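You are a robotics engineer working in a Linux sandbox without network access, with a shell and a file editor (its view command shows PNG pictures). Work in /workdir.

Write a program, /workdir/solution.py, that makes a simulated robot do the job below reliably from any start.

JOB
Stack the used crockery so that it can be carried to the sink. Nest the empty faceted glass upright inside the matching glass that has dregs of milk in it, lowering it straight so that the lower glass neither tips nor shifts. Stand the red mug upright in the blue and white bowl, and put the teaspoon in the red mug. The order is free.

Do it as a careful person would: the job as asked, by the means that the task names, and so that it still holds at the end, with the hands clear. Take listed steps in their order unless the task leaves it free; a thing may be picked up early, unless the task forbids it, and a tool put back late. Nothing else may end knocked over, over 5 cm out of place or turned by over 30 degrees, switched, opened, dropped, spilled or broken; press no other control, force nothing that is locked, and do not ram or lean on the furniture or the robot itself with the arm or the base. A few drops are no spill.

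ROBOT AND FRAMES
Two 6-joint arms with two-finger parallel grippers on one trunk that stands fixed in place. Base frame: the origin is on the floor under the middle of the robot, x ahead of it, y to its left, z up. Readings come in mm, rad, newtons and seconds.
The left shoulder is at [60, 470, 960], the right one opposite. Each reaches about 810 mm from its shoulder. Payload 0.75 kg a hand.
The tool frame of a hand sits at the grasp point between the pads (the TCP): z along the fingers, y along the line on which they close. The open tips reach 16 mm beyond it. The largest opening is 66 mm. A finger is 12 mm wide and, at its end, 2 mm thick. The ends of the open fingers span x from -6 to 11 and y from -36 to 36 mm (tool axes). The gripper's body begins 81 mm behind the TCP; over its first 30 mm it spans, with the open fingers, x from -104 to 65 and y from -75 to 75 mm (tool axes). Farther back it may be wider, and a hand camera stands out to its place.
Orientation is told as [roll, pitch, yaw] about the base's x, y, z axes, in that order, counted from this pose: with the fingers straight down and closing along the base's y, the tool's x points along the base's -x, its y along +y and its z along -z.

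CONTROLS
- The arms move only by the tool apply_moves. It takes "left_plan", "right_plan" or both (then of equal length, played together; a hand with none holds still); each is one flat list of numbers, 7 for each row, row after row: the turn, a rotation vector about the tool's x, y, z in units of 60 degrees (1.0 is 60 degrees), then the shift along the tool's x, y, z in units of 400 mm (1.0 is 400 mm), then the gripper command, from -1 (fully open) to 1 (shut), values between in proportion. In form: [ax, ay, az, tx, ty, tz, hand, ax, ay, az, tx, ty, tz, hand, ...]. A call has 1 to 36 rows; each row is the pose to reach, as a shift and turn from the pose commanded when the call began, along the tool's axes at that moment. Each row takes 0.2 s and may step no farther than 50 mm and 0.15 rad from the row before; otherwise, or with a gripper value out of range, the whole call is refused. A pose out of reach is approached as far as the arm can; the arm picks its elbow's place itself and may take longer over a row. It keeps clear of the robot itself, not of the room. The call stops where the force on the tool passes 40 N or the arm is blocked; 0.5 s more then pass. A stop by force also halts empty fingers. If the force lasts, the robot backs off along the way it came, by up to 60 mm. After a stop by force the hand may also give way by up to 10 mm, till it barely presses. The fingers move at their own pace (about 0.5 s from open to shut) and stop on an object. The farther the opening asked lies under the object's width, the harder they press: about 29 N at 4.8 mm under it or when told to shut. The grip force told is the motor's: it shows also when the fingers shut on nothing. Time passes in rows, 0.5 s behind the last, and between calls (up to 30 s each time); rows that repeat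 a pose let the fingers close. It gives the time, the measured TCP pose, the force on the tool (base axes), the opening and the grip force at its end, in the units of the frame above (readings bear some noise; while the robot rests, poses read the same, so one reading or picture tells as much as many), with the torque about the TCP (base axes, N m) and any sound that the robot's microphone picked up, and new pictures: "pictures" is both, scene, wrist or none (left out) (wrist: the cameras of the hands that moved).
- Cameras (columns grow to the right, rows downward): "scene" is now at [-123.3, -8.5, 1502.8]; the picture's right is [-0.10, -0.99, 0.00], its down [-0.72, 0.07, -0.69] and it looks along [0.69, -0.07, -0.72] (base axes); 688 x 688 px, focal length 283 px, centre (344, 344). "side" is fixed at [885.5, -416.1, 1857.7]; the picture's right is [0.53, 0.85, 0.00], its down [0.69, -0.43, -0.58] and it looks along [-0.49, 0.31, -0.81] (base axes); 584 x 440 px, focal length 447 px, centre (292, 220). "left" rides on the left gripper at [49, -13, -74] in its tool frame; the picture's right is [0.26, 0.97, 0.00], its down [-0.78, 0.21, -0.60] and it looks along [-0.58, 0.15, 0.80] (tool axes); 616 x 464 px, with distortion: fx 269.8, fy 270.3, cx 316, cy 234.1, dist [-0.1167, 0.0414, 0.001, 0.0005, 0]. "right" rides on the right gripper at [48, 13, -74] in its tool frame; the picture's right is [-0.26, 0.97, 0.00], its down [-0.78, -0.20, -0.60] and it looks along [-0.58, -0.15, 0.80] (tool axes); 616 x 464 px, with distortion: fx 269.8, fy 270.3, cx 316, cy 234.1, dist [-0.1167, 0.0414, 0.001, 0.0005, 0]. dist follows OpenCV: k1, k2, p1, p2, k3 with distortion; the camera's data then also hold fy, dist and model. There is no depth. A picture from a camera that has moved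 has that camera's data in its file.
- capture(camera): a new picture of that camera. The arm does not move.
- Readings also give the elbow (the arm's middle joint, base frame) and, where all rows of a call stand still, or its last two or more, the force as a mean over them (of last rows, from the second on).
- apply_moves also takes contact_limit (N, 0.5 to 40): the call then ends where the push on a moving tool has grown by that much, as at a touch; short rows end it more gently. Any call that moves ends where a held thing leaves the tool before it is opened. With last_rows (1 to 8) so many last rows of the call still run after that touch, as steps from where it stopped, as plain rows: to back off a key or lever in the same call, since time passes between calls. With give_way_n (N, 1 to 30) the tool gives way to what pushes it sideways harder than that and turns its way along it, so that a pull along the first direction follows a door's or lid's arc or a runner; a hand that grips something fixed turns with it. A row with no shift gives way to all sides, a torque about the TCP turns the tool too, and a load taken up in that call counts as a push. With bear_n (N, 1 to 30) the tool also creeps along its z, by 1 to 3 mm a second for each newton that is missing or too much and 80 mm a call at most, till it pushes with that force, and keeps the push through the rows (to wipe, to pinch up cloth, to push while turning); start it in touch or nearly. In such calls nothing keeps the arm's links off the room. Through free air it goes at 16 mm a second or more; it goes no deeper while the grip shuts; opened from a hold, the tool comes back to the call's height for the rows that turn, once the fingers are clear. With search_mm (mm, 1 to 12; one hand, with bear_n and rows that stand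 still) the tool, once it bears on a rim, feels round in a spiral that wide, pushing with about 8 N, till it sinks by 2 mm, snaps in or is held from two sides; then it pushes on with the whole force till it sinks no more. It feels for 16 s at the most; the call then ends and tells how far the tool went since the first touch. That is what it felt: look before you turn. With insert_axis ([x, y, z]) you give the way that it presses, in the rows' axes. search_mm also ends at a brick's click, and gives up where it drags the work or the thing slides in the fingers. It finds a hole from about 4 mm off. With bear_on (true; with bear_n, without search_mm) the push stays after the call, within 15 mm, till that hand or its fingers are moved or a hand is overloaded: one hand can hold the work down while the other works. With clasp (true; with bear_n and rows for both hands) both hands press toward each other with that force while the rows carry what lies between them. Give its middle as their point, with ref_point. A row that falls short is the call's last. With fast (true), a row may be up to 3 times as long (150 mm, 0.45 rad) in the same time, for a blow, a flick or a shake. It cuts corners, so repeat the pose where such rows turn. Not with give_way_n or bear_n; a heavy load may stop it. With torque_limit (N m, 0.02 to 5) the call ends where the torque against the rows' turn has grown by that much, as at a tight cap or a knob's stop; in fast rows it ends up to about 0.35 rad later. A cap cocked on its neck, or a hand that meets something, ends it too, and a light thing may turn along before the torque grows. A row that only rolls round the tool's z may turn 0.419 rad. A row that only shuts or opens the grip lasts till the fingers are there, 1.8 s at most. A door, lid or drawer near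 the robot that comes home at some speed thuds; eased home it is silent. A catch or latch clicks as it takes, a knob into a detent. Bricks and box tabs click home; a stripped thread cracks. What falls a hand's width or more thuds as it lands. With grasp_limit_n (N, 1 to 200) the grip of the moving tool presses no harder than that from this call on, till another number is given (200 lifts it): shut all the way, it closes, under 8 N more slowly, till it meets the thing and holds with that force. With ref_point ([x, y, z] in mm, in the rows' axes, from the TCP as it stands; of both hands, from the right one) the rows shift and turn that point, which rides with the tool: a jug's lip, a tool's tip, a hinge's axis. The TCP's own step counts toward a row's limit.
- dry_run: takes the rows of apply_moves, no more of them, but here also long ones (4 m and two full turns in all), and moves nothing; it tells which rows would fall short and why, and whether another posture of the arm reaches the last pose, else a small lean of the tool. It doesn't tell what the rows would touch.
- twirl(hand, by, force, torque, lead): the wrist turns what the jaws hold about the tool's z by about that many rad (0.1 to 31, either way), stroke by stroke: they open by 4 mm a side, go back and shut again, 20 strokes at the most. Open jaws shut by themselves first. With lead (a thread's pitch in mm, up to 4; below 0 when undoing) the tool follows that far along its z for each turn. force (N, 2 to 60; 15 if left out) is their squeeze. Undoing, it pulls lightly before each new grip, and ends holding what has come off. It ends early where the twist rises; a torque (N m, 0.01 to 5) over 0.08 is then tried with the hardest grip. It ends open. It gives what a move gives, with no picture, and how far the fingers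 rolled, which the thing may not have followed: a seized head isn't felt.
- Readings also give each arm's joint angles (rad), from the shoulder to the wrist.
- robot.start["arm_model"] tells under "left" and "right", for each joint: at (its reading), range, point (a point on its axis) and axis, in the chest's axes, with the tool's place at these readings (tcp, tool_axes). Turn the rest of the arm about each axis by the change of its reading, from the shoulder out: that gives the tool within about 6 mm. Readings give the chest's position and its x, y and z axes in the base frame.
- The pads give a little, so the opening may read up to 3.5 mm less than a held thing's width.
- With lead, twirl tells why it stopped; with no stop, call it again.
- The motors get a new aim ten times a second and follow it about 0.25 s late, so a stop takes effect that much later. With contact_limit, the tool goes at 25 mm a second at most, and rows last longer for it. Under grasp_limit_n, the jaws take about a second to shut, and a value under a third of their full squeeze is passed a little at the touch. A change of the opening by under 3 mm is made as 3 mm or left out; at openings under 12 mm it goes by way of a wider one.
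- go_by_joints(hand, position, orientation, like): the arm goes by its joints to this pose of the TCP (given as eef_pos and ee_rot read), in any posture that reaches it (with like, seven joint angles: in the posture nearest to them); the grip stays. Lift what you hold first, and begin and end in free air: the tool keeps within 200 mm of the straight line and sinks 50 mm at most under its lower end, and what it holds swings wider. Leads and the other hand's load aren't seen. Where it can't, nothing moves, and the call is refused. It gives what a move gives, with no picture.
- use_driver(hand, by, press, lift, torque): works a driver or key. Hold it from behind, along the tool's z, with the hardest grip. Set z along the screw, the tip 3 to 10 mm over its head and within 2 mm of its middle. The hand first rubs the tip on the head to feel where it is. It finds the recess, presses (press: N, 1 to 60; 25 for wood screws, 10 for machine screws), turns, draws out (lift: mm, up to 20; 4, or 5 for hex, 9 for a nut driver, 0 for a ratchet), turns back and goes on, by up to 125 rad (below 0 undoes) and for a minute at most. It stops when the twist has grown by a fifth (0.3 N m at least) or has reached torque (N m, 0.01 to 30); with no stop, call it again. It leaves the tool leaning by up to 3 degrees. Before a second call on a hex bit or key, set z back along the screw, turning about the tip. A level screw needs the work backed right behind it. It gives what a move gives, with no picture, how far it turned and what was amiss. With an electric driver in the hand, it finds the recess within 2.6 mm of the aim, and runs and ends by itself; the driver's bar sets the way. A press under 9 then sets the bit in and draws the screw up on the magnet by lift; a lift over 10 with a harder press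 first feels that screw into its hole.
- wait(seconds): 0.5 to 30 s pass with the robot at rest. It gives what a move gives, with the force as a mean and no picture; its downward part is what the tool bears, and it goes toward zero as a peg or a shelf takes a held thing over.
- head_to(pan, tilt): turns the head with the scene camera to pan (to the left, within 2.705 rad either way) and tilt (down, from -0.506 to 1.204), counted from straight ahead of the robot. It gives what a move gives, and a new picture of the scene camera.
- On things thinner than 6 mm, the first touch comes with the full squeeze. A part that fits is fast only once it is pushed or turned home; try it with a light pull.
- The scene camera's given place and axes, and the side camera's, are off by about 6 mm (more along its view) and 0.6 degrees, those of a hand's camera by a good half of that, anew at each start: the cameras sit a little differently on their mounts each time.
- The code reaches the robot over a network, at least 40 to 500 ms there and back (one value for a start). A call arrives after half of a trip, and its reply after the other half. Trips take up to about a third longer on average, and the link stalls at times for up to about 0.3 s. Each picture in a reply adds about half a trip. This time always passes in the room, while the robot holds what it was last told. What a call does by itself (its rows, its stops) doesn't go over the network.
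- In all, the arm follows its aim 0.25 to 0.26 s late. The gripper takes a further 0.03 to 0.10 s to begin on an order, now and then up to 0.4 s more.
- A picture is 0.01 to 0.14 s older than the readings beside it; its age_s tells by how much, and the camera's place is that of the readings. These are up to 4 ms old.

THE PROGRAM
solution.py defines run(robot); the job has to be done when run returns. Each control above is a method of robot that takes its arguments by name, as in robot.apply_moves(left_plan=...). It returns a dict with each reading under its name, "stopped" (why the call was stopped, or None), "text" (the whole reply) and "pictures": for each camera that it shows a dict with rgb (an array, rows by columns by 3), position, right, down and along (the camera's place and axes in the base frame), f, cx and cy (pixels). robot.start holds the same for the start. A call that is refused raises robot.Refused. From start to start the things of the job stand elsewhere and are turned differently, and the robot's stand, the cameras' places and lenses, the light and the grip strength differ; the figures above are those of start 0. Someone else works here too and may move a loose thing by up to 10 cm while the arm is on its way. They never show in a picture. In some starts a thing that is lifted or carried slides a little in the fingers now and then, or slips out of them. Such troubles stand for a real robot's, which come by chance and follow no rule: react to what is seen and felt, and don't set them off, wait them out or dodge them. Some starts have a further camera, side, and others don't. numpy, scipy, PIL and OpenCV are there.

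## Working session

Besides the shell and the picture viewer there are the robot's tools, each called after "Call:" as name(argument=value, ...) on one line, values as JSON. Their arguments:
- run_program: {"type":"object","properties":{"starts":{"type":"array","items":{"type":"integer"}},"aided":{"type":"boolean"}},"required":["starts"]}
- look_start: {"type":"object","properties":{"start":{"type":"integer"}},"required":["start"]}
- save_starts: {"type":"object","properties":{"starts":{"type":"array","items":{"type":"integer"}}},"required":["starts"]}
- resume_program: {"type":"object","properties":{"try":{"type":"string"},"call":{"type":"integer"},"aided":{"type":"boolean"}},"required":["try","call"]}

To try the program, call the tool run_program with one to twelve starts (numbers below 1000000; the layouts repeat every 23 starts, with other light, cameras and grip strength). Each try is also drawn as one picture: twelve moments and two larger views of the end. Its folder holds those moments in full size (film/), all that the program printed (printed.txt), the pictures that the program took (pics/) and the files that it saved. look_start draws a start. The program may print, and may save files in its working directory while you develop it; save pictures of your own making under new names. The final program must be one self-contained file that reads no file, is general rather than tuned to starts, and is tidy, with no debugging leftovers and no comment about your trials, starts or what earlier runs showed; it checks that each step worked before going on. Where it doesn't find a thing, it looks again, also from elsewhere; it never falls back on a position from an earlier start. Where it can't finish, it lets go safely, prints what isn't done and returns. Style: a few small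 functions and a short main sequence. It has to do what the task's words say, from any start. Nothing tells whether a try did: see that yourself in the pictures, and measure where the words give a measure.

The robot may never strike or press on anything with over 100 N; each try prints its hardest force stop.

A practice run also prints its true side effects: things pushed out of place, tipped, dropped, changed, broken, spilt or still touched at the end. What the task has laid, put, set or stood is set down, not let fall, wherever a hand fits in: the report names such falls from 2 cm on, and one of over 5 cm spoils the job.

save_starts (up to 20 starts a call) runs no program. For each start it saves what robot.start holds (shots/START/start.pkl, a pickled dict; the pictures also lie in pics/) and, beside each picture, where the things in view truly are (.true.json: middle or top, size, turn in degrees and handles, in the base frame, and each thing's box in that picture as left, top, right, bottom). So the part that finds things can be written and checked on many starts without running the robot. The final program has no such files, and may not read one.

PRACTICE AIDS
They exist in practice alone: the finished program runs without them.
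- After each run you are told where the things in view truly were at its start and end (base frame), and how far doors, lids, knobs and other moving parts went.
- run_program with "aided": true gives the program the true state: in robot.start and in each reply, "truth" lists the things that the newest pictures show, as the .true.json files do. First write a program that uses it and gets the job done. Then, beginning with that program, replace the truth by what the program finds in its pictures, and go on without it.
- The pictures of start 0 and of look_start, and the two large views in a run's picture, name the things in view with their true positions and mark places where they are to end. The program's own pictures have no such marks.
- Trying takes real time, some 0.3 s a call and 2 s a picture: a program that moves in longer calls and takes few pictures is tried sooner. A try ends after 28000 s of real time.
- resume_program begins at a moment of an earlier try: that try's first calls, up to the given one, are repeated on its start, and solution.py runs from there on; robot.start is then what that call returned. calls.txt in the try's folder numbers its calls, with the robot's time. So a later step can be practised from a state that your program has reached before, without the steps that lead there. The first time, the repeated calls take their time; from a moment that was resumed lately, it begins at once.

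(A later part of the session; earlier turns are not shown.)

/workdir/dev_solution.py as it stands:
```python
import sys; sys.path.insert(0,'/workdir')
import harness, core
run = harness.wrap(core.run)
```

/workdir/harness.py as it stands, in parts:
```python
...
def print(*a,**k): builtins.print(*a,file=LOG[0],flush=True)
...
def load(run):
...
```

```bash
cd /workdir && cat src/f_plan.py src/g_job.py; cat sh.sh; cat harness.py
```

```text
# ---------------------------------------------------------------- planning

HAND_BALLS = np.array([(3.5, side * y, z, radius) for side in (1, -1) for y, z, radius in
                       ((20, -10, 10), (25, -30, 17), (29, -50, 24), (55, -85, 28))]
                      + [(0, 0, -85, 28), (49, 0, -80, 22), (-50, 0, -110, 35), (-85, 0, -112, 33),
                         (0, 0, -150, 45), (0, 0, -200, 45)])
TOO_TIGHT = 10.0  # The cost of a pose that is taken only where there is no other way.


def offsets(points, things):
    """How far each point lies beside and above each of the upright posts that enclose the things."""
    apart = points[..., None, :] - np.concatenate([carry(thing.pose, thing.posts[:, :3]) for thing in things])
    radii = np.concatenate([thing.posts[:, 3] for thing in things])
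    return np.hypot(apart[..., 0], apart[..., 1]) - radii, apart[..., 2]


def clearance(points, things):
    """How far each point is from the nearest of the things."""
    return np.hypot(*np.maximum(offsets(points, things), 0)).min(-1)


def headroom(balls, T, things, margin, spare=0):
    """How far balls that ride on a pose have to rise to pass over the counter, and with so much to
    spare over all things within a margin."""
    points, radii = carry(T, balls[:, :3]), balls[:, 3:]
    aside, above = offsets(points, things)
    return (radii - np.where(aside < radii + margin, above - spare, points[:, 2:] - COUNTER)).max()


def as_balls(points):
    return np.c_[points, np.zeros(len(points))]


def before_mouth(T):
    """The pose of a toppled vessel moved toward its mouth: the fingers cannot come down on it as it is."""
    return T @ pose(UP * APPROACH) if is_askew(T) else T


def hover_height(thing, goal, others):
    """From how far over a goal a thing has to come down straight."""
    return 14 + headroom(as_balls(thing.outline()), goal, others, 10)


def pose_costs(hand, poses, others, rise=0):
    """How awkward it is for the hand to come down by this rise to each pose; infinite if it cannot."""
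    room = np.min([hand.room(poses), hand.room(raised(poses, max(rise, APPROACH))),
                   hand.room(hand.within_reach(raised(poses, 110))) + 0.1], 0)
    balls = HAND_BALLS[:, :3] @ poses[:, :3, :3].swapaxes(1, 2) + poses[:, None, :3, 3]
    gap = (np.minimum(clearance(balls, others), balls[..., 2] - COUNTER + 5) - HAND_BALLS[:, 3]).min(1)
    cost = np.interp(room, (-0.12, 0.1, 0.3), (5, 0.8, 0)) + np.maximum(20 - gap, 0) / 10
    return np.where((room < -0.12) | (gap < 0), np.inf, cost + TOO_TIGHT * ((room < 0.03) | (gap < 4)))


def way_to(hand, goal, others):
    """The tool poses that bring the load over a goal: low over the counter till something stands near
    its way, and from there so high that it passes even if it slides down in the fingers."""
    balls = np.r_[HAND_BALLS, as_balls(carry(hand.hold, hand.load.outline()))]
    path, floor = [hand.tool], hand.lowest(hand.tool)
    for T in hand.route(goal @ inv(hand.hold)):
        margin = min(12 + 0.3 * norm(((T - path[0]) @ hand.hold)[:2, 3]), 50)
        needed = 22 + hand.lowest(T) + headroom(balls, T, others, margin, spare=20)
        while floor < needed - 2:
            floor = min(floor + 25, needed)
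            path.append(hand.at_height(path[-1], floor))
        path.append(hand.at_height(T, floor))


def best_goal(hand, goals, others):
    """The pose among these to which the hand brings its load most easily, with no joint turning over."""
    tools = goals @ inv(hand.hold)
    costs = pose_costs(hand, tools, others, hover_height(hand.load, goals[0], others))
    costs += 0.2 * abs(hand.survey.joints(tools) - hand.joints).max(1)
    for goal in goals[np.argsort(costs)[:np.isfinite(costs).sum()]]:
        if abs(np.diff(hand.survey.joints(way_to(hand, goal, others)), axis=0)).max() < 1.5:
            return goal
    raise Trouble(f"the {hand.side} hand cannot bring the {hand.load.name} where it is to go")


def plan(kitchen, thing, target):
    """The hand and grasp for a thing, and if it has to be taken anew on its way, the stopovers for that.
    A grasp counts for less each time it is tried, and a flat one holds only for a short way."""
    others, seats = kitchen.others(thing), thing.seats(target)
    ways = [(hand, grasp, cost) for hand in kitchen.hands for cost, grasp in thing.grasps(hand.side)]
    attitudes = np.array([[grasp[:3, :3]] for _, grasp, _ in ways])
    tries = sum(norm(attitudes - old[:3, :3], axis=(2, 3)) < 0.45 for old in kitchen.tried[thing])
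    flat = attitudes[..., 2, 2] > -np.cos(46 * DEG)

    def costs(poses, rise=0):
        return np.array([cost / 2 + pose_costs(hand, poses @ grasp, others, rise) for hand, grasp, cost in ways])

    take = costs(np.array([thing.pose, before_mouth(thing.pose)])).max(1, keepdims=True) + tries
    leave = costs(seats, hover_height(thing, seats[0], others)).min(1, keepdims=True) + TOO_TIGHT * flat
    if (direct := take + leave).min() >= TOO_TIGHT and len(places := kitchen.free_places(thing)):
        stop, distance = costs(places), norm((places - thing.pose)[:, :2, 3], axis=1)
        relayed = take + stop + distance / np.where(flat, 50, 200) + (stop + leave).min(0)
        if relayed.min() < direct.min():
            best = relayed.min(1).argmin()
            return *ways[best][:2], places[relayed[best] < relayed.min() + 0.5]
    if direct.min() == np.inf:
        raise Trouble(f"no hand can take the {thing.name} where it stands")
    return *ways[direct.argmin()][:2], None


# ---------------------------------------------------------------- the job

class Kitchen:
    """The hands, and what is known of the counter and the things on it."""

    def __init__(self, robot, things):
        self.robot, self.things, self.tried = robot, things, {thing: [] for thing in things}
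        self.edge = find_edge(View(robot.head_to(pan=0.0, tilt=0.8)["pictures"]["scene"]))
        self.hands = [Hand(robot, side, self.edge) for side in ("left", "right")]

    def others(self, thing):
        return [other for other in self.things if other is not thing and other.pose is not None]

    def hand_near(self, point, liked=None):
        """The hand to look at a point with; the other one gets out of its way."""
        nearest = min(self.hands, key=lambda hand: norm(point - shoulder(hand.side)))
        hand = liked if liked and norm(point - shoulder(liked.side)) < 700 else nearest
        self.make_way_for(hand)
        return hand

    def make_way_for(self, hand):
        for other in self.hands:
            if other is not hand:
                other.park()

    def overview(self):
        """The head camera's view, with the empty hands out of its way."""
        self.make_way_for(next((hand for hand in self.hands if hand.load), None))
        return View(self.robot.capture(camera="scene")["pictures"]["scene"])

    def spot(self, view, thing):
        """Poses along the counter at which this view may show a thing, the likeliest first."""
        for other in self.others(thing) if isinstance(thing, Spoon) else ():
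            view.hide(carry(other.pose, other.outline() * 1.2))
        middle = np.array([self.edge + thing.strip / 2, 0, COUNTER + thing.height])
        return thing.candidates(view, middle, (thing.strip / 2, 600))[:3]

    def get_bearings(self):
        """Spot all things roughly, and have each hand learn its true geometry."""
        view = self.overview()
        for thing in self.things:
            thing.pose = next(iter(self.spot(view, thing)), None)
        return all(hand.calibrate() for hand in self.hands)

    def guesses(self, thing):
        """Points round which to look for a thing: its last place, then ever less likely ones."""
        if thing.pose is not None:
            yield thing.pose[:3, 3]
        yield from (T[:3, 3] for T in self.spot(self.overview(), thing))
        for ahead, y in itertools.product(range(70, thing.strip - 80, 140), range(-500, 501, 200)):
            yield np.array([self.edge + ahead, y, COUNTER + thing.height])

    def free_places(self, thing):
        """Poses in which a thing could stand on the counter, well clear of the others."""
        points = level_grid((self.edge + 130, 0), (80, 400), COUNTER + thing.height, 40)
        places = (poses_at(points.reshape(-1, 1, 3)) @ turns(30)).reshape(-1, 4, 4)
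        outlines = np.array([carry(T, thing.outline()) for T in places])
        on_strip = (abs(outlines[..., 0] - self.edge - 130) < 105).all(1)
        return places[on_strip & (clearance(outlines, self.others(thing)).min(1) > 30)]


def refind(view, thing, doubt=STANDING):
    """Whether the view shows a thing close to where it was, and if so, take its exact pose."""
    if (found := thing.measure(view, thing.pose, doubt)) is not None:
        thing.pose = found
    return found is not None


def locate(kitchen, thing, liked):
    """Find a thing with an empty hand's camera and measure it from close by; gives that hand and its view."""
    for guess, spin in zip(kitchen.guesses(thing), itertools.cycle((0, 0.7, 0, -0.7))):
        hand = kitchen.hand_near(guess, liked)
        hand.swing(hand.lookout(guess, 200, spin))
        wide = hand.look()
        for near in thing.candidates(wide, guess, 130)[:3]:
            near = thing.measure(wide, near)
            if near is None or near[0, 3] > kitchen.edge + thing.strip or not thing.looks_right(wide, near):
                continue
            hand.swing(hand.lookout(near[:3, 3], 130, 1.2 if hand.side == "right" else -1.2))
            close = hand.look()
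            if (found := thing.measure(close, near)) is not None:
                thing.pose = thing.turned([wide, close], found)
                return hand, close
    if isinstance(thing, Vessel) and thing.pose is not None:
        return locate_toppled(kitchen, thing, liked)
    raise Trouble(f"the {thing.name} is nowhere to be seen")


def locate_toppled(kitchen, vessel, liked):
    """The same for a vessel that may have toppled near its last place, which is looked at from three sides."""
    point = np.r_[vessel.pose[:2, 3], COUNTER]
    for liked, bearing in itertools.product(sorted(kitchen.hands, key=lambda hand: hand is not liked), (0, 1.3, -1.3)):
        hand = kitchen.hand_near(point, liked)
        hand.swing(hand.lookout(point, 220, toward=heading(point - shoulder(hand.side)) + bearing))
        wide = hand.look()
        for near in vessel.askew_candidates(wide, point)[:3]:
            near = vessel.measure(wide, near)
            if near is None or clearance(near[:3, 3], kitchen.others(vessel)) < 5:
                continue
            hand.swing(hand.lookout(near[:3, 3] - UP * 20, 160, toward=heading(-near[:, 2])))
            close = hand.look()
            if (found := vessel.measure(close, near)) is not None:
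                vessel.pose = vessel.turned([wide, close], found)
                return hand, close
    raise Trouble(f"the {vessel.name} is nowhere to be seen")


def come_down_on(hand, thing, grasp):
    """Bring the fingers down round a thing while watching it; gives how far they stay short of the grasp."""
    for move, height in ((hand.swing, 95), (hand.slide, 50)):
        move(hand.within_reach(raised(thing.pose @ grasp, height)))
        if not refind(hand.look(), thing, CLOSE_BY):
            raise Trouble(f"the {thing.name} is no longer where it was")
    hand.grip(AJAR)
    hand.settle(raised(thing.pose @ grasp, APPROACH))
    return hand.lower(raised(thing.pose @ grasp, -thing.sink)) - thing.sink


def reach_into(hand, vessel, grasp):
    """The same for a toppled vessel, to whose rim the fingers come from before its mouth."""
    before = before_mouth(vessel.pose) @ grasp
    hand.swing(hand.lifted(before, CLEAR_OF_ALL))
    hand.grip(AJAR)
    hand.settle(before)
    hand.settle(vessel.pose @ grasp)
    return (inv(vessel.pose) @ hand.tool - grasp)[2, 3]


def pick_up(hand, thing, grasp):
    """Take a thing, and see that it comes along."""
    short = (reach_into if is_askew(thing.pose) else come_down_on)(hand, thing, grasp)
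    if short > 8:
        raise Trouble(f"the fingers do not get round the {thing.name}")
    hand.grip(0)
    hand.load, hand.hold = thing, inv(raised(grasp, short))
    hand.slide(raised(hand.tool, 15), 3)
    hand.look()


def carry_to(kitchen, hand, goal):
    hand.follow(way_to(hand, goal, kitchen.others(hand.load))[1:])


def hover(kitchen, hand, goals):
    """Bring the load over the easiest of these goals, anew if it slides in the fingers on the way;
    gives that goal and the view from there."""
    for _ in range(3):
        hold, goal = hand.hold, best_goal(hand, goals, kitchen.others(hand.load))
        carry_to(kitchen, hand, goal)
        view = hand.look()
        if norm(turn_of(hand.hold @ inv(hold))) < 3 * DEG:
            return goal, view
    raise Trouble(f"the {hand.load.name} keeps sliding in the fingers")


def set_down(kitchen, hand, goal, leeway):
    """Lower the load straight till it is borne, let go if that is at about the goal, and withdraw."""
    thing, target = hand.load, goal @ inv(hand.hold)
    hand.settle(hand.within_reach(raised(target, hover_height(thing, goal, kitchen.others(thing)))))
    if hand.lower(raised(target, -thing.depth)) - thing.depth > leeway:
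        raise Trouble(f"the {thing.name} does not come to rest where it should")
    thing.pose = goal
    withdraw(hand)


def withdraw(hand):
    hand.let_go()
    hand.slide(raised(hand.tool, 25), 5)
    hand.slide(hand.lifted(hand.tool, CLEAR_OF_ALL))
    hand.grip(WIDE_OPEN)


def put(kitchen, thing, target):
    """Put a thing into its target, or at least nearer to it; tells whether it is in."""
    recover(kitchen)
    saw_target, view = locate(kitchen, target, None)
    if is_askew(target.pose):
        raise Trouble(f"the {target.name} does not stand upright")
    if thing.is_in(view, target):
        return True
    saw_thing, _ = locate(kitchen, thing, saw_target)
    hand, grasp, stopovers = plan(kitchen, thing, target)
    if hand is not saw_target and stopovers is None:
        _, view = locate(kitchen, target, hand)
    if hand is not saw_thing:
        locate(kitchen, thing, hand)
    kitchen.make_way_for(hand)
    kitchen.tried[thing].append(grasp)
    pick_up(hand, thing, grasp)
    if stopovers is not None:
        set_down(kitchen, hand, hover(kitchen, hand, stopovers)[0], thing.leeway)
        return False
    refind(view, target)  # The hand has since learnt better from where it took that view.
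    seat, view = hover(kitchen, hand, thing.seats(target))
    if target.has_moved(view):
        raise Trouble(f"the {target.name} is no longer where it was")
    set_down(kitchen, hand, seat, thing.leeway)
    hand.swing(hand.lookout(target.pose[:3, 3], 160))
    refind(view := hand.look(), target)
    return thing.is_in(view, target)


def recover(kitchen):
    """After trouble, put back what is still held and bring the hands clear."""
    for hand in kitchen.hands:
        if thing := hand.load:
            carry_to(kitchen, hand, thing.pose)
            set_down(kitchen, hand, thing.pose, 35)
        if hand.opening < WIDE_OPEN or hand.lowest(hand.tool) < CLEAR_OF_ALL - 10:
            withdraw(hand)
    return True


def persist(tries, step, *arguments):
    """Repeat a step till it tells that it worked; tells whether it did."""
    for _ in range(tries):
        try:
            if step(*arguments):
                return True
        except Trouble as trouble:
            print(f"Trouble: {trouble}.")
    return False


def run(robot):
    glass = Vessel("empty glass", (GLASS_RIM, GLASS_LEDGE, GLASS_FLOOR), (90, 117), pinch=21, depth=-3, lying=78)
    milk_glass = Vessel("glass with milk", (GLASS_RIM, GLASS_LEDGE), (90,), milk=True)
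    mug = Vessel("red mug", (MUG_RIM, MUG_FLOOR), (95, 109), tint=RED, handle=True, pinch=27, depth=14)
    bowl = Vessel("bowl", (BOWL_RIM,), (68,), tint=BLUE)
    spoon = Spoon()
    kitchen = Kitchen(robot, [bowl, mug, milk_glass, glass, spoon])
    persist(2, kitchen.get_bearings)
    for thing, target in ((glass, milk_glass), (mug, bowl), (spoon, mug)):
        if not persist(7, put, kitchen, thing, target):
            print(f"Not done: the {thing.name} is not in the {target.name}.")
    persist(3, recover, kitchen)
    kitchen.make_way_for(None)
#!/bin/bash
# sh.sh RUN pattern : condensed log
sed -n "/$2/,\$p" /workdir/runs/$1/log.txt | grep -E "LAID|PLAN|Trouble|HELD|tilt [1-9][0-9]\.[0-9] d|STOP|settle|lower|carried|IS_IN.*True|^ v.*None.*err \[ *-?[0-9.]+ +-?[0-9.]+ +-[34][0-9]" | sed 's/  */ /g' | cut -c1-${4:-170} | head -${3:-50}
import pickle,sys,numpy as np,traceback,time,cv2
np.set_printoptions(suppress=True,precision=1,linewidth=220)
import core
DEG=core.DEG
import builtins
LOG=[None]
def print(*a,**k): builtins.print(*a,file=LOG[0],flush=True)
class Wrap:
    def __init__(s,robot):
        s._r=robot;s.log=[];s.start=robot.start;s.Refused=robot.Refused;s.last=robot.start;s.n=0;s.tr={};s.pic=None;s.t=0;s.note(robot.start)
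    def note(s,r):
        s.t=r.get('time',s.t)
        for n in set(t['name'] for t in r.get('truth',[])): s.tr[n]=sorted([t for t in r['truth'] if t['name']==n and 'centre' in t],key=lambda t:-t['centre'][1])
        s.now=[t for t in r.get('truth',[]) if t['name'] in NAMES.values()]
    def __getattr__(s,n):
        f=getattr(s._r,n)
        def g(**k):
            r=f(**k);s.n+=1;s.last=r;s.note(r)
            s.log.append((s.n,n,{a:np.float32(b) if 'plan' in a else b for a,b in k.items()},{a:b for a,b in r.items() if a not in('pictures','text')}))
            if r.get('pictures'): s.pic=list(r['pictures'].values())[0]
            if r.get('stopped'): print('   STOP',s.n,r['stopped'][:200])
            for l in r['text'].split('\n'):
                if 'sound' in l or 'heard' in l: print('   SOUND',s.n,l)
            return r
        return g
NAMES={'empty glass':'faceted glass','glass with milk':'faceted glass','red mug':'mug','bowl':'cereal bowl','teaspoon':'teaspoon'}
def centre(t):
    c=np.array(t['centre'],float)
    if t['name']=='mug': c[:2]-=19*np.array([np.cos(t['yaw']*DEG),np.sin(t['yaw']*DEG)])
    c[2]+=t['size'][2]/2*(-1 if t['name']=='teaspoon' else 1);return c
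def desc(T): return 'None' if T is None else f'{T[:3,3]} yaw {core.heading(T[:,0])/DEG:.0f} tilt {np.arccos(min(1,T[2,2]))/DEG:.1f}'
def moved_stat(th,v):
    ring,level=(core.MILK,core.MILK_LEVEL) if th.milk else (th.ring,th.pose[2,3])
    c=np.clip(ring.contrast(v,core.poses_at(core.level_grid(th.pose[:2,3],6,level,1))[:,:,None],core.spokes(90)),-.3,1)
    s=np.nansum(.2-c,-1);i=np.unravel_index(s.argmin(),s.shape)
    return f'sum {s.min():.1f} seen {np.isfinite(c[i]).sum()} at {np.array(i)-6}'
def wrap(fn):
    def run(robot):
        LOG[0]=open('log.txt','w');core.print=lambda *a:(print(*a),builtins.print(f'c{w.n}',*a))
        w=Wrap(robot);views=[];calls=[];t0=time.time()
        def tru(thing,T):
            ts=[t for t in w.now if t['name']==NAMES[thing.name]]
            if not ts or T is None: return ''
            t=min(ts,key=lambda t:core.norm(centre(t)-T[:3,3]));return f'| err {T[:3,3]-centre(t)} true yaw {t["yaw"]} tilt {t["tilt"]}'
        def patch(o,n,after=None,before=None):
            f=getattr(o,n)
            def g(*a,**k):
                if before: before(*a,**k)
                r=f(*a,**k)
                if after: after(r,*a,**k)
                return r
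            setattr(o,n,g)
        def hv(v,pic,tool,mount,gap):
            v.k=len(views);views.append(dict(pic={**pic,'rgb':cv2.imencode('.jpg',pic['rgb'],[cv2.IMWRITE_JPEG_QUALITY,97,cv2.IMWRITE_JPEG_SAMPLING_FACTOR,cv2.IMWRITE_JPEG_SAMPLING_FACTOR_444])[1]},tool=tool,mount=mount,gap=gap,truth=w.now,call=w.n))
        patch(core,'hand_view',hv)
        last={}
        patch(core,'fit_rim',lambda r,*a:last.update(a=r[1]))
        patch(core,'sharpness',lambda r,*a:last.update(a=r[r.sum(1).argmax()].min()))
        for cls in(core.Vessel,core.Spoon):
            def after(r,th,v,near,*a):
                calls.append(('measure',th.name,v.k,near,r))
                print(f' v{v.k} c{w.n} {th.name}: a={last.get("a",0):.2f}',desc(r),'' if r is None else f'd {(r-near)[:3,3]}',tru(th,r if r is not None else near))
            patch(cls,'measure',after)
            def after(r,th,v,tool,hold,gap):
                T=None if r is None else tool@r
                calls.append(('held',th.name,v.k,tool@hold,T))
                print(f' v{v.k} c{w.n} HELD {th.name}: a={last.get("a",0):.2f}',desc(T),'' if r is None else f'hold {r[:3,3]} chg {core.difference(r,hold)*(1,1,1,57,57,57)}',tru(th,T if r is not None else tool@hold))
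            patch(cls,'measure_held',after)
            patch(cls,'turned',lambda r,th,*a:print('  located',th.name,desc(r),tru(th,r)))
            patch(cls,'is_in',lambda r,th,*a:print(f'  IS_IN v{a[0].k}',th.name,r,round(float(last.get('a',0)),2),desc(th.pose),r and [(t['name'][:5],*map(int,t['centre']),t['tilt']) for t in w.now]))
        steps=[]
        low={}
        def sent(r,h,aims):
            if 'T' in low:
                d=core.difference(h.tool,low['T']);steps.append(f'{(h.aim-low["T"])[2,3]:.0f}:{d[2]:.1f}/{h.reply[h.side+"_contact_force"][2]:.0f}');low['d']=d
        patch(core.Hand,'send',sent)
        def lowered(r,h,T): print(f'   lower c{w.n} left {r:.1f} gap {h.gap} off',low['d'][:2],' '.join(steps[:1]+['..']+steps[1:][-6:]));low.clear()
        patch(core.Hand,'lower',lowered,before=lambda h,T:(steps.clear(),low.update(T=T)))
        patch(core.Hand,'settle',lambda r,h,T:core.norm(core.difference(h.tool,T)*(1,1,.5,80,80,40))>2 and print(f'   settle c{w.n} off',core.difference(h.tool,T)*(1,1,1,57,57,57)))
        patch(core.Hand,'calibrate',lambda r,h:print('calib',h.side,len(h.survey.views),h.survey.errors[:6]/DEG,(h.survey.mount-h.told_mount)[:3,3]))
        patch(core.Hand,'let_go',before=lambda h:print('  let go',h.gap,h.load and desc(h.tool@h.hold)))
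        patch(core,'carry_to',lambda r,k,h,g:print(f'  carried c{w.n} t{w.t:.0f} lowest',round(h.lowest(h.tool)-920),'off',(h.tool@h.hold-g)[:2,3],h.joints))
        patch(core,'plan',lambda r,k,th,t:print(f'PLAN t{w.t:.0f}',th.name,r[0].side,'tilt',round(np.arcsin(r[1][2,0])/DEG),r[0].survey.joints(th.pose@r[1]),'relay' if r[2] is not None else '',r[0].survey.errors[:6]/DEG,r[0].survey.errors[6:9],len(r[0].survey.matches)))
        patch(core.Vessel,'has_moved',lambda r,th,v:(calls.append(('moved',th.name,v.k,th.pose,None)),print(f'  MOVED? v{v.k}',th.name,r,moved_stat(th,v))))
        patch(core.Kitchen,'spot',lambda r,k,v,th:print('overview',th.name,[T[:2,3].round() for T in r]))
        try: fn(w)
        finally:
            print('END t',w.t,'calls',w.n,'real',round(time.time()-t0))
            pickle.dump(dict(views=views,calls=calls,moves=w.log),open('log.pkl','wb'))
    return run
__all__=[n for n in dir() if n!='print' and n[0]!='_']+['load','sheet','label','ortho']
def load(run):
    import glob
    D=pickle.load(open((glob.glob(f'/workdir/runs/{run}/log.pkl') or glob.glob(f'/workdir/runs/{run}*/log.pkl'))[0],'rb'))
    class L:
        calls=D['calls'];moves=D.get('moves');raw=D['views']
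        def __len__(s): return len(D['views'])
        def __getitem__(s,k):
            d=D['views'][k];pic={**d['pic'],'rgb':cv2.imdecode(d['pic']['rgb'],1)}
            v=core.hand_view(pic,d['tool'],d['mount'],d['gap']);v.rgb=pic['rgb'];v.tool=d['tool'];v.truth=d['truth'];v.gap=d['gap'];v.k=k;return v
    return L()
def sheet(ims,path='/workdir/v/a.png',n=3,size=None):
    ims=[np.ascontiguousarray(np.clip(i,0,255).astype(np.uint8)) for i in ims]
    size=size or ims[0].shape[1::-1]
    ims=[cv2.resize(i,size,interpolation=cv2.INTER_AREA if i.shape[1]>size[0] else cv2.INTER_CUBIC) for i in ims]
    while len(ims)%n: ims.append(ims[0]*0)
    cv2.imwrite(path,np.vstack([np.hstack(ims[i:i+n]) for i in range(0,len(ims),n)])[:,:,::-1])
def label(im,t):
    im=np.ascontiguousarray(np.clip(im,0,255).astype(np.uint8));cv2.putText(im,str(t),(8,24),0,.8,(255,255,0),2);return im
def ortho(v,P): return np.nan_to_num(np.exp(v.sample(P,np.eye(3)))-10)
```

Call:
run_program(starts=[1,5,9,3,12,16], aided=true)

```text
start 1: the program ran to its end; ended at 514 s after 243 calls; force stops 0; side effects: none; picture: runs/021_start1/film.png
truly, at the start (base frame, mm): faceted glass middle [385.0, -42.0, 965.0], turned 0.0 degrees; faceted glass middle [464.0, -300.0, 965.0], turned -175.0 degrees; mug middle [415.0, 207.0, 967.0], turned -90.0 degrees; cereal bowl middle [304.0, 398.0, 954.0], turned 148.0 degrees; teaspoon middle [267.0, 196.0, 927.0], turned -129.0 degrees; hob screw middle [536.0, -500.0, 923.0], turned -87.0 degrees; hob screw middle [540.0, -410.0, 928.0], turned -90.0 degrees; hob screw middle [562.0, -468.0, 923.0], turned 47.0 degrees; insulating tape middle [550.0, -630.0, 929.0], turned -90.0 degrees; spanner middle [525.0, 160.0,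 924.0], turned -107.0 degrees; blanking cap middle [570.0, -280.0, 944.0], turned -90.0 degrees; gas union middle [570.0, -280.0, 935.0], turned -90.0 degrees; spanner middle [545.0, 315.0, 923.0], turned -42.0 degrees; tool drawer middle [465.0, -431.0, 774.0], slid to 0.0 (shut 0.0, open 420.0); hob screw middle [654.0, -430.0, 932.0], turned -90.0 degrees; screw dish middle [670.0, -430.0, 933.0], turned -90.0 degrees
truly, at the end (base frame, mm): faceted glass middle [464.0, -300.0, 997.0], turned -156.0 degrees; faceted glass middle [464.0, -300.0, 965.0], turned -175.0 degrees; mug middle [317.0, 404.0, 979.0], turned 27.0 degrees; cereal bowl middle [304.0, 398.0, 954.0], turned 148.0 degrees; teaspoon middle [267.0, 196.0, 927.0], turned -129.0 degrees; black probe middle [495.0, 528.0, 926.0], turned -90.0 degrees; red probe middle [520.0, 528.0, 926.0], turned -90.0 degrees; spanner middle [545.0, 315.0, 923.0], turned -42.0 degrees; hob screw middle [536.0, -500.0, 923.0], turned -87.0 degrees; hob screw middle [540.0, -410.0, 928.0], turned -90.0 degrees; plug fuse middle [569.0, 505.0, 923.0], turned -82.0 degrees; hob screw middle [562.0, -468.0, 923.0], turned 47.0 degrees; insulating tape middle [550.0, -630.0, 929.0], turned -90.0 degrees; spanner middle [525.0, 160.0, 924.0], turned -107.0 degrees; plug fuse middle [614.0, 530.0, 923.0], turned -82.0 degrees; blanking cap middle [570.0, -280.0, 944.0], turned -90.0 degrees
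truly, parts that move: tool drawer slides from 0 (shut) to 420 (open) mm: 0 at the start, 0 to 0 on the way, 0 at the end
c48 Trouble: the empty glass is not between the fingers.

start 5: the program ran to its end; ended at 646 s after 297 calls; force stops 0; side effects: none; picture: runs/021_start5/film.png
truly, at the start (base frame, mm): faceted glass middle [475.0, -188.0, 965.0], turned 166.0 degrees; faceted glass middle [446.0, -304.0, 965.0], turned 71.0 degrees; mug middle [538.0, 89.0, 967.0], turned -84.0 degrees; cereal bowl middle [467.0, 345.0, 954.0], turned 121.0 degrees; teaspoon middle [409.0, 88.0, 927.0], turned -105.0 degrees; black probe middle [645.0, 478.0, 926.0], turned -90.0 degrees; red probe middle [670.0, 478.0, 926.0], turned -90.0 degrees
truly, at the end (base frame, mm): faceted glass middle [446.0, -304.0, 998.0], turned 141.0 degrees; faceted glass middle [446.0, -304.0, 965.0], turned 72.0 degrees; mug middle [491.0, 348.0, 981.0], turned -13.0 degrees; cereal bowl middle [478.0, 351.0, 954.0], turned 141.0 degrees; teaspoon middle [409.0, 88.0, 927.0], turned -105.0 degrees; black probe middle [645.0, 478.0, 926.0], turned -90.0 degrees; red probe middle [670.0, 478.0, 926.0], turned -90.0 degrees; spanner middle [695.0, 265.0, 923.0], turned -42.0 degrees; plug fuse middle [719.0, 455.0, 923.0], turned -82.0 degrees; spanner middle [675.0, 110.0, 924.0], turned -107.0 degrees; plug fuse middle [764.0, 480.0, 923.0], turned -82.0 degrees; red test lead middle [708.0, 595.0, 923.0]; black test lead middle [684.0, 635.0, 923.0]; igniter battery middle [818.0, 470.0, 927.0], turned -82.0 degrees; sponge middle [810.0, 170.0, 936.0]
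truly, parts that move: tool drawer slides from 0 (shut) to 420 (open) mm: 0 at the start, 0 to 0 on the way, 0 at the end; multimeter dial turns from -90 (shut) to 90 (open) degrees: 0 at the start, 0 to 0 on the way, 0 at the end

start 9: the program ran to its end; ended at 565 s after 242 calls; force stops 0; side effects: none; picture: runs/021_start9/film.png
truly, at the start (base frame, mm): faceted glass middle [372.0, -105.0, 965.0], turned 6.0 degrees; faceted glass middle [521.0, -297.0, 965.0], turned -107.0 degrees; mug middle [490.0, 38.0, 967.0], turned 33.0 degrees; cereal bowl middle [398.0, 284.0, 954.0], turned 83.0 degrees; teaspoon middle [368.0, 77.0, 927.0], turned -91.0 degrees; black probe middle [595.0, 478.0, 926.0], turned -90.0 degrees; red probe middle [620.0, 478.0, 926.0], turned -90.0 degrees; hob screw middle [640.0, -460.0, 928.0], turned -90.0 degrees; hob screw middle [636.0, -550.0, 923.0], turned -87.0 degrees; hob screw middle [662.0, -518.0, 923.0], turned 47.0 degrees; plug fuse middle [669.0, 455.0, 923.0], turned -82.0 degrees; black test lead middle [634.0, 635.0, 923.0]; red test lead middle [658.0, 595.0, 923.0]; blanking cap middle [670.0, -330.0, 944.0], turned -90.0 degrees
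truly, at the end (base frame, mm): faceted glass middle [520.0, -297.0, 998.0], turned -38.0 degrees; faceted glass middle [520.0, -297.0, 965.0], turned -107.0 degrees; mug middle [412.0, 284.0, 979.0], turned 4.0 degrees; cereal bowl middle [398.0, 284.0, 954.0], turned 83.0 degrees; teaspoon middle [368.0, 77.0, 927.0], turned -91.0 degrees; spanner middle [645.0, 265.0, 923.0], turned -42.0 degrees; black probe middle [595.0, 478.0, 926.0], turned -90.0 degrees; spanner middle [625.0, 110.0, 924.0], turned -107.0 degrees; red probe middle [620.0, 478.0, 926.0], turned -90.0 degrees; hob screw middle [640.0, -460.0, 928.0], turned -90.0 degrees; hob screw middle [636.0, -550.0, 923.0], turned -87.0 degrees; sponge middle [760.0, 170.0, 936.0]
truly, parts that move: tool drawer slides from 0 (shut) to 420 (open) mm: 0 at the start, 0 to 0 on the way, 0 at the end
c45 Trouble: the empty glass does not show in the hand.

start 3: the program ran to its end; ended at 734 s after 294 calls; force stops 0; side effects: none; picture: runs/021_start3/film.png
truly, at the start (base frame, mm): faceted glass middle [425.0, -44.0, 965.0], turned -174.0 degrees; faceted glass middle [463.0, -277.0, 965.0], turned 10.0 degrees; mug middle [488.0, 83.0, 967.0], turned -18.0 degrees; cereal bowl middle [440.0, 404.0, 954.0], turned 142.0 degrees; teaspoon middle [371.0, 220.0, 927.0], turned 178.0 degrees; hob screw middle [636.0, -500.0, 923.0], turned -87.0 degrees; hob screw middle [640.0, -410.0, 928.0], turned -90.0 degrees; hob screw middle [662.0, -468.0, 923.0], turned 47.0 degrees; insulating tape middle [650.0, -630.0, 929.0], turned -90.0 degrees; spanner middle [625.0, 160.0, 924.0], turned -107.0 degrees
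truly, at the end (base frame, mm): faceted glass middle [462.0, -277.0, 999.0], turned 48.0 degrees; faceted glass middle [462.0, -277.0, 965.0], turned 11.0 degrees; mug middle [453.0, 407.0, 980.0], turned 21.0 degrees; cereal bowl middle [441.0, 404.0, 954.0], turned 143.0 degrees; teaspoon middle [371.0, 220.0, 927.0], turned 178.0 degrees; black probe middle [595.0, 528.0, 926.0], turned -90.0 degrees; red probe middle [620.0, 528.0, 926.0], turned -90.0 degrees; spanner middle [645.0, 315.0, 923.0], turned -42.0 degrees; plug fuse middle [669.0, 505.0, 923.0], turned -82.0 degrees; plug fuse middle [714.0, 530.0, 923.0], turned -82.0 degrees; spanner middle [625.0, 160.0, 924.0], turned -107.0 degrees; red test lead middle [658.0, 645.0, 923.0]; black test lead middle [634.0, 685.0, 923.0]; igniter battery middle [768.0, 520.0, 927.0], turned -82.0 degrees; sponge middle [760.0, 220.0, 936.0]; hob screw middle [636.0, -500.0, 923.0], turned -87.0 degrees
truly, parts that move: tool drawer slides from 0 (shut) to 420 (open) mm: 0 at the start, 0 to 0 on the way, 0 at the end; multimeter dial turns from -90 (shut) to 90 (open) degrees: 0 at the start, 0 to 0 on the way, 0 at the end

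start 12: the program ran to its end; ended at 666 s after 279 calls; force stops 0; side effects: none; picture: runs/021_start12/film.png
truly, at the start (base frame, mm): faceted glass middle [362.0, -86.0, 965.0], turned -98.0 degrees; faceted glass middle [560.0, -287.0, 965.0], turned 111.0 degrees; mug middle [519.0, 68.0, 967.0], turned -87.0 degrees; cereal bowl middle [443.0, 338.0, 954.0], turned 159.0 degrees; teaspoon middle [375.0, 121.0, 927.0], turned -87.0 degrees; hob screw middle [636.0, -500.0, 923.0], turned -87.0 degrees; hob screw middle [640.0, -410.0, 928.0], turned -90.0 degrees; hob screw middle [662.0, -468.0, 923.0], turned 47.0 degrees; insulating tape middle [650.0, -630.0, 929.0], turned -90.0 degrees
truly, at the end (base frame, mm): faceted glass middle [558.0, -287.0, 996.0], turned -25.0 degrees; faceted glass middle [559.0, -287.0, 965.0], turned 109.0 degrees; mug middle [443.0, 326.0, 981.0], turned -87.0 degrees; cereal bowl middle [443.0, 338.0, 954.0], turned 158.0 degrees; teaspoon middle [375.0, 121.0, 927.0], turned -87.0 degrees; spanner middle [645.0, 315.0, 923.0], turned -42.0 degrees; black probe middle [595.0, 528.0, 926.0], turned -90.0 degrees; spanner middle [625.0, 160.0, 924.0], turned -107.0 degrees; red probe middle [620.0, 528.0, 926.0], turned -90.0 degrees; sponge middle [760.0, 220.0, 936.0]; hob screw middle [636.0, -500.0, 923.0], turned -87.0 degrees; igniter battery middle [768.0, 520.0, 927.0], turned -82.0 degrees; hob screw middle [640.0, -410.0, 928.0], turned -90.0 degrees; red test lead middle [658.0, 645.0, 923.0]; hob screw middle [662.0, -468.0, 923.0], turned 47.0 degrees
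truly, parts that move: tool drawer slides from 0 (shut) to 420 (open) mm: 0 at the start, 0 to 0 on the way, 0 at the end; multimeter dial turns from -90 (shut) to 90 (open) degrees: 0 at the start, 0 to 0 on the way, 0 at the end

start 16: the program ran to its end; ended at 867 s after 380 calls; force stops 0; side effects: none; picture: runs/021_start16/film.png
truly, at the start (base frame, mm): faceted glass middle [480.0, -164.0, 965.0], turned 57.0 degrees; faceted glass middle [588.0, -373.0, 965.0], turned -5.0 degrees; mug middle [488.0, 113.0, 967.0], turned 4.0 degrees; cereal bowl middle [455.0, 281.0, 954.0], turned -153.0 degrees; teaspoon middle [359.0, 71.0, 927.0], turned 121.0 degrees; black probe middle [595.0, 428.0, 926.0], turned -90.0 degrees; red probe middle [620.0, 428.0, 926.0], turned -90.0 degrees; hob screw middle [640.0, -510.0, 928.0], turned -90.0 degrees; black test lead middle [634.0, 585.0, 923.0]; hob screw middle [636.0, -600.0, 923.0], turned -87.0 degrees; red test lead middle [658.0, 545.0, 923.0]; blanking cap middle [670.0, -380.0, 944.0], turned -90.0 degrees; hob screw middle [662.0, -568.0, 923.0], turned 47.0 degrees; plug fuse middle [669.0, 405.0, 923.0], turned -82.0 degrees; gas union middle [670.0, -380.0, 935.0], turned -90.0 degrees; cross-head screwdriver middle [600.0, -170.0, 934.0], turned 86.0 degrees
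truly, at the end (base frame, mm): faceted glass middle [587.0, -373.0, 999.0], turned -17.0 degrees; faceted glass middle [588.0, -373.0, 965.0], turned -5.0 degrees; mug middle [454.0, 269.0, 980.0], turned -90.0 degrees; cereal bowl middle [455.0, 281.0, 954.0], turned -153.0 degrees; teaspoon middle [359.0, 71.0, 927.0], turned 121.0 degrees; black probe middle [595.0, 428.0, 926.0], turned -90.0 degrees; spanner middle [645.0, 215.0, 923.0], turned -42.0 degrees; red probe middle [620.0, 428.0, 926.0], turned -90.0 degrees; spanner middle [625.0, 60.0, 924.0], turned -107.0 degrees; red test lead middle [658.0, 545.0, 923.0]; igniter battery middle [768.0, 420.0, 927.0], turned -82.0 degrees; sponge middle [760.0, 120.0, 936.0]; black test lead middle [634.0, 585.0, 923.0]; hob screw middle [640.0, -510.0, 928.0], turned -90.0 degrees
truly, parts that move: multimeter dial turns from -90 (shut) to 90 (open) degrees: 0 at the start, 0 to 0 on the way, 0 at the end; tool drawer slides from 0 (shut) to 420 (open) mm: 0 at the start, 0 to 0 on the way, 0 at the end
c133 Trouble: the right hand cannot bring the empty glass where it is to go.
```

```bash
cd /workdir && for s in 1 5 9 3 12 16; do echo "== $s"; grep -E "LAID|LAY|Trouble|NOT DONE|STOP|SOUND" runs/021_start$s/log.txt | cut -c1-150; done
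```

```text
== 1
   STOP 48 stopped in row 29 (right hand): the held thing left the tool; the commanded pose is now the measured one
Trouble: the empty glass is not between the fingers.
LAID red mug [363.4 254.8 959.6] mouth -136
== 5
LAID empty glass [ 459.4 -184.9  960.8] mouth -130
LAID red mug [509.3 207.1 959.6] mouth 168
== 9
Trouble: the empty glass does not show in the hand.
LAID red mug [419.3  96.2 959.6] mouth -167
== 3
LAID empty glass [394.6 -69.1 960.8] mouth 121
LAID red mug [399.  179.7 959.6] mouth -88
== 12
LAID empty glass [ 442.7 -252.1  960.8] mouth -71
LAID red mug [458.5 162.  959.6] mouth 164
== 16
LAID empty glass [ 492.7 -225.3  960.8] mouth 117
Trouble: the right hand cannot bring the empty glass where it is to go.
LAID red mug [433.9  97.9 959.6] mouth -168
```

```bash
cd /workdir && ./sh.sh 021_start5 "LAID red" 40 220
```

```text
LAID red mug [509.3 207.1 959.6] mouth 168
 v74 c261 red mug: a=0.97 [507.9 206.8 959.3] yaw 165 tilt 88.9 d [ 1.8 -0.8 -3.1] | err [-43.8 14.3 -39.2] true yaw 77.0 tilt 89
 v75 c263 red mug: a=1.00 [508.5 206.9 959.3] yaw 166 tilt 86.2 d [0.6 0.1 0. ] | err [-43.2 14.4 -39.2] true yaw 77.0 tilt 89
PLAN t581 red mug left tilt 0 [-0.7 0.3 2.1 2.4 0.9 -0.8] [-0. -0.1 0.2 0.1 -0.8 1.9] [-0.9 0. 0.7] 86
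 v76 c272 HELD red mug: a=0.91 [505.7 207. 967.2] yaw 80 tilt 85.7 hold [ 2.2 -36.8 -14.7] chg [-1.3 1.5 -2.7 -0.7 0.2 -0.2] | err [-45. 13.7 -36.3] true yaw 80.0 tilt 86
 carried c274 t612 lowest 108 off [-0.4 0.7] [-0.3 0.2 1.2 0. 1.8 -2.5]
 v77 c275 HELD red mug: a=1.00 [ 475. 353.6 1123.8] yaw -15 tilt 0.5 hold [ 2.5 -37.1 -14.8] chg [ 0.3 -0.4 -0.1 -0.2 -0. 0.2] | err [3.6 0.6 0.3] true yaw -12.0 tilt 1
 lower c291 left 11.4 gap 4.4 off [-0.5 -0.2] 91:75.2/6 .. 27:16.0/2 23:13.6/3 20:11.9/7 17:11.6/2 14:11.2/10 19:11.4/-4
 IS_IN v78 red mug True 1.0 [ 474. 352.6 1028. ] yaw -12 tilt 1.9 [('facet', 446, -304, 998, 1), ('facet', 446, -304, 965, 0), ('mug', 491, 348, 981, 2), ('cerea', 478, 351, 954, 0), ('teasp', 409, 88, 927, 0)]
```

```bash
cd /workdir && cat > t70.py <<'E'
import sys,pickle,numpy as np
D=pickle.load(open(f'runs/{sys.argv[1]}/log.pkl','rb'))
last={}
for k,v in enumerate(D['views']):
    for t in v['truth']:
        key=t['name']
        if key=='faceted glass' : continue
        c=np.r_[t['centre'],t['yaw']]
        if key not in last or abs(c-last[key]).max()>2:
            print(k,v['call'],key,c)
        last[key]=c
E
python t70.py 021_start5; ./sh.sh 021_start5 "calib right" 60 200 | tail -32
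```

```text
0 4 mug [538.  89. 967. -84.]
0 4 cereal bowl [467. 345. 954. 121.]
0 4 teaspoon [ 409.   88.  927. -105.]
52 183 mug [905.  30. 967. 110.]
53 197 mug [535.  90. 981. -83.]
53 197 mug [905.  30. 967. 110.]
54 200 mug [ 552.  213. 1043.   81.]
54 200 cereal bowl [479. 350. 954. 141.]
55 218 mug [556. 211. 951.  77.]
76 272 mug [554. 212. 956.  80.]
76 272 mug [905.  30. 967. 110.]
77 275 mug [ 490.  349. 1076.  -12.]
78 297 mug [491. 348. 981. -13.]
 lower c52 left -0.0 gap 28.1 off [0. 1.6] 26:22.8/6 .. 17:13.1/7 14:10.3/7 11:7.2/7 8:4.4/7 5:2.1/7 2:-0.0/8
 v16 c55 HELD empty glass: a=0.96 [ 467.8 -185.2 1015.4] yaw -1 tilt 3.2 hold [ 4.5 38.5 -5.2] chg [-4.2 -1.9 -4.5 -1.3 3.6 0.4] | err [-2.2 0.8 -2.6] true yaw 158.0 tilt 2
 v17 c58 HELD empty glass: a=0.93 [ 458.2 -185.4 1016.7] yaw -42 tilt 76.8 hold [ 5.1 38.8 -5.1] chg [ 0.6 0.3 0.1 -0.4 -0.4 -0. ] | err [-26.8 -32.4 -36.3] true yaw 133.0 tilt 77
 lower c67 left 11.3 gap 6.1 off [-0.2 1.4] 24:22.4/5 .. 19:18.1/5 15:13.7/6 12:12.1/6 9:11.5/8 6:11.3/9 11:11.3/2
LAID empty glass [ 459.4 -184.9 960.8] mouth -130
 v39 c125 empty glass: a=0.90 [ 475.7 -192. 960.5] yaw -125 tilt 76.7 d [ 3.4 0.2 -3. ] | err [-21.3 -34. -41.5] true yaw 130.0 tilt 78
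 v40 c127 empty glass: a=0.90 [ 475.1 -188.9 960.5] yaw -125 tilt 78.0 d [-0.5 3.1 0. ] | err [-21.9 -30.9 -41.5] true yaw 130.0 tilt 78
PLAN t293 empty glass right tilt 40 [ 0.8 0.1 2. -0.8 0.3 0.1] [-1.2 -0.1 0. 2.8 0.3 1.5] [-1.5 -0. 3. ] 74
 v41 c138 HELD empty glass: a=0.95 [ 462.8 -189.1 979.5] yaw -125 tilt 73.5 hold [ 6.8 -36.3 -13.5] chg [ -2.4 4.1 -12.3 0.9 5. 0.1] | err [-31.2 -32.1 -32.5] true yaw 123.0 tilt 75
 carried c139 t321 lowest 133 off [1.1 2.6] [ 0.7 0.1 1.3 -0.7 1.8 -1.5]
 v42 c140 HELD empty glass: a=0.93 [ 446.4 -302.6 1141.4] yaw -90 tilt 9.4 hold [ 8.1 -35.7 -10.6] chg [1.3 0.7 2.9 4.1 7.7 3.2] | err [-9.6 4.4 0.4] true yaw 125.0 tilt 8
 carried c141 t325 lowest 130 off [0.5 0.5] [ 0.7 0.1 1.3 -0.6 1.8 -1.9]
 v43 c142 HELD empty glass: a=0.90 [ 444.7 -302.1 1140.4] yaw -75 tilt 0.6 hold [ 7.9 -35.5 -10.7] chg [-0.2 0.2 -0. 0.2 0.4 -0.1] | err [-2.3 0.9 1.4] true yaw 140.0 tilt 1
 lower c160 left 2.8 gap 3.6 off [-1.6 -1.4] 86:70.3/6 .. 20:8.0/3 17:6.2/4 14:3.7/5 11:3.0/10 8:2.7/11 13:2.8/-0
 IS_IN v44 empty glass True 0.8 [ 444.7 -304. 1042.8] yaw 0 tilt 2.9 [('facet', 446, -304, 998, 1), ('facet', 446, -304, 965, 0), ('mug', 538, 89, 967, 0), ('cerea', 467, 345, 954, 0), ('teasp', 409, 
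 lower c194 left -0.1 gap 27.9 off [-0.6 0.3] 47:24.0/7 .. 33:12.3/6 30:10.3/5 27:6.9/4 24:5.5/6 21:3.7/4 18:-0.1/5
 v53 c197 HELD red mug: a=1.00 [ 535.8 112.7 1028.9] yaw -89 tilt 4.5 hold [ 6.4 -36. -8.1] chg [-3. 2.3 -0.4 -0.8 4.8 0.4] | err [3.1 3.8 0.4] true yaw -83.0 tilt 4
 v54 c200 HELD red mug: a=1.00 [ 506.8 208.9 1057.9] yaw 81 tilt 82.7 hold [ 8.4 -34.6 -9.1] chg [ 2. 1.4 -1. 4.9 1.7 1.4] | err [-42.2 14.6 -32.6] true yaw 81.0 tilt 83
 lower c209 left 9.5 gap 5.1 off [ 0. -1.1] 26:22.3/4 .. 21:17.6/4 17:13.8/4 14:10.5/4 11:10.0/5 8:9.6/6 13:9.5/1
LAID red mug [509.3 207.1 959.6] mouth 168
 v74 c261 red mug: a=0.97 [507.9 206.8 959.3] yaw 165 tilt 88.9 d [ 1.8 -0.8 -3.1] | err [-43.8 14.3 -39.2] true yaw 77.0 tilt 89
 v75 c263 red mug: a=1.00 [508.5 206.9 959.3] yaw 166 tilt 86.2 d [0.6 0.1 0. ] | err [-43.2 14.4 -39.2] true yaw 77.0 tilt 89
PLAN t581 red mug left tilt 0 [-0.7 0.3 2.1 2.4 0.9 -0.8] [-0. -0.1 0.2 0.1 -0.8 1.9] [-0.9 0. 0.7] 86
 v76 c272 HELD red mug: a=0.91 [505.7 207. 967.2] yaw 80 tilt 85.7 hold [ 2.2 -36.8 -14.7] chg [-1.3 1.5 -2.7 -0.7 0.2 -0.2] | err [-45. 13.7 -36.3] true yaw 80.0 tilt 86
 carried c274 t612 lowest 108 off [-0.4 0.7] [-0.3 0.2 1.2 0. 1.8 -2.5]
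 v77 c275 HELD red mug: a=1.00 [ 475. 353.6 1123.8] yaw -15 tilt 0.5 hold [ 2.5 -37.1 -14.8] chg [ 0.3 -0.4 -0.1 -0.2 -0. 0.2] | err [3.6 0.6 0.3] true yaw -12.0 tilt 1
 lower c291 left 11.4 gap 4.4 off [-0.5 -0.2] 91:75.2/6 .. 27:16.0/2 23:13.6/3 20:11.9/7 17:11.6/2 14:11.2/10 19:11.4/-4
 IS_IN v78 red mug True 1.0 [ 474. 352.6 1028. ] yaw -12 tilt 1.9 [('facet', 446, -304, 998, 1), ('facet', 446, -304, 965, 0), ('mug', 491, 348, 981, 2), ('cerea', 478, 351, 954, 0), ('teasp', 409, 88
```

```bash
cd /workdir && python t47.py 021_start5 197 200 | cut -c1-200 | head -40; cat t47.py
```

```text
197 capture None None None None None None
198 apply_moves 423.7 [521.1, 208.0, 1105.1] 5.1 33.2 [19.6, -21.5, 3.4] None
199 apply_moves 426.1 [521.8, 221.8, 1090.5] 5.1 33.3 [11.9, -15.3, -4.2] None
200 capture None None None None None None
import sys
from harness import *
from core import *
V=load(sys.argv[1])
for m in V.moves:
    if int(sys.argv[2])<=m[0]<=int(sys.argv[3]):
        r=m[3]
        side='left' if 'left_plan' in m[2] else 'right'
        print(m[0],m[1],r.get('time'),r.get(side+'_eef_pos'),r.get(side+'_finger_gap'),r.get(side+'_gripper_force'),r.get(side+'_contact_force'),r.get('stopped'))
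        if len(sys.argv)>4 and side+'_plan' in m[2]:
            P=m[2][side+'_plan'].reshape(-1,7);print((P*[60,60,60,400,400,400,1]))
```

```bash
cd /workdir && cp dev_solution.py solution.py && rm -rf src_bak10 && cp -r src src_bak10
```

```text
(no output)
```

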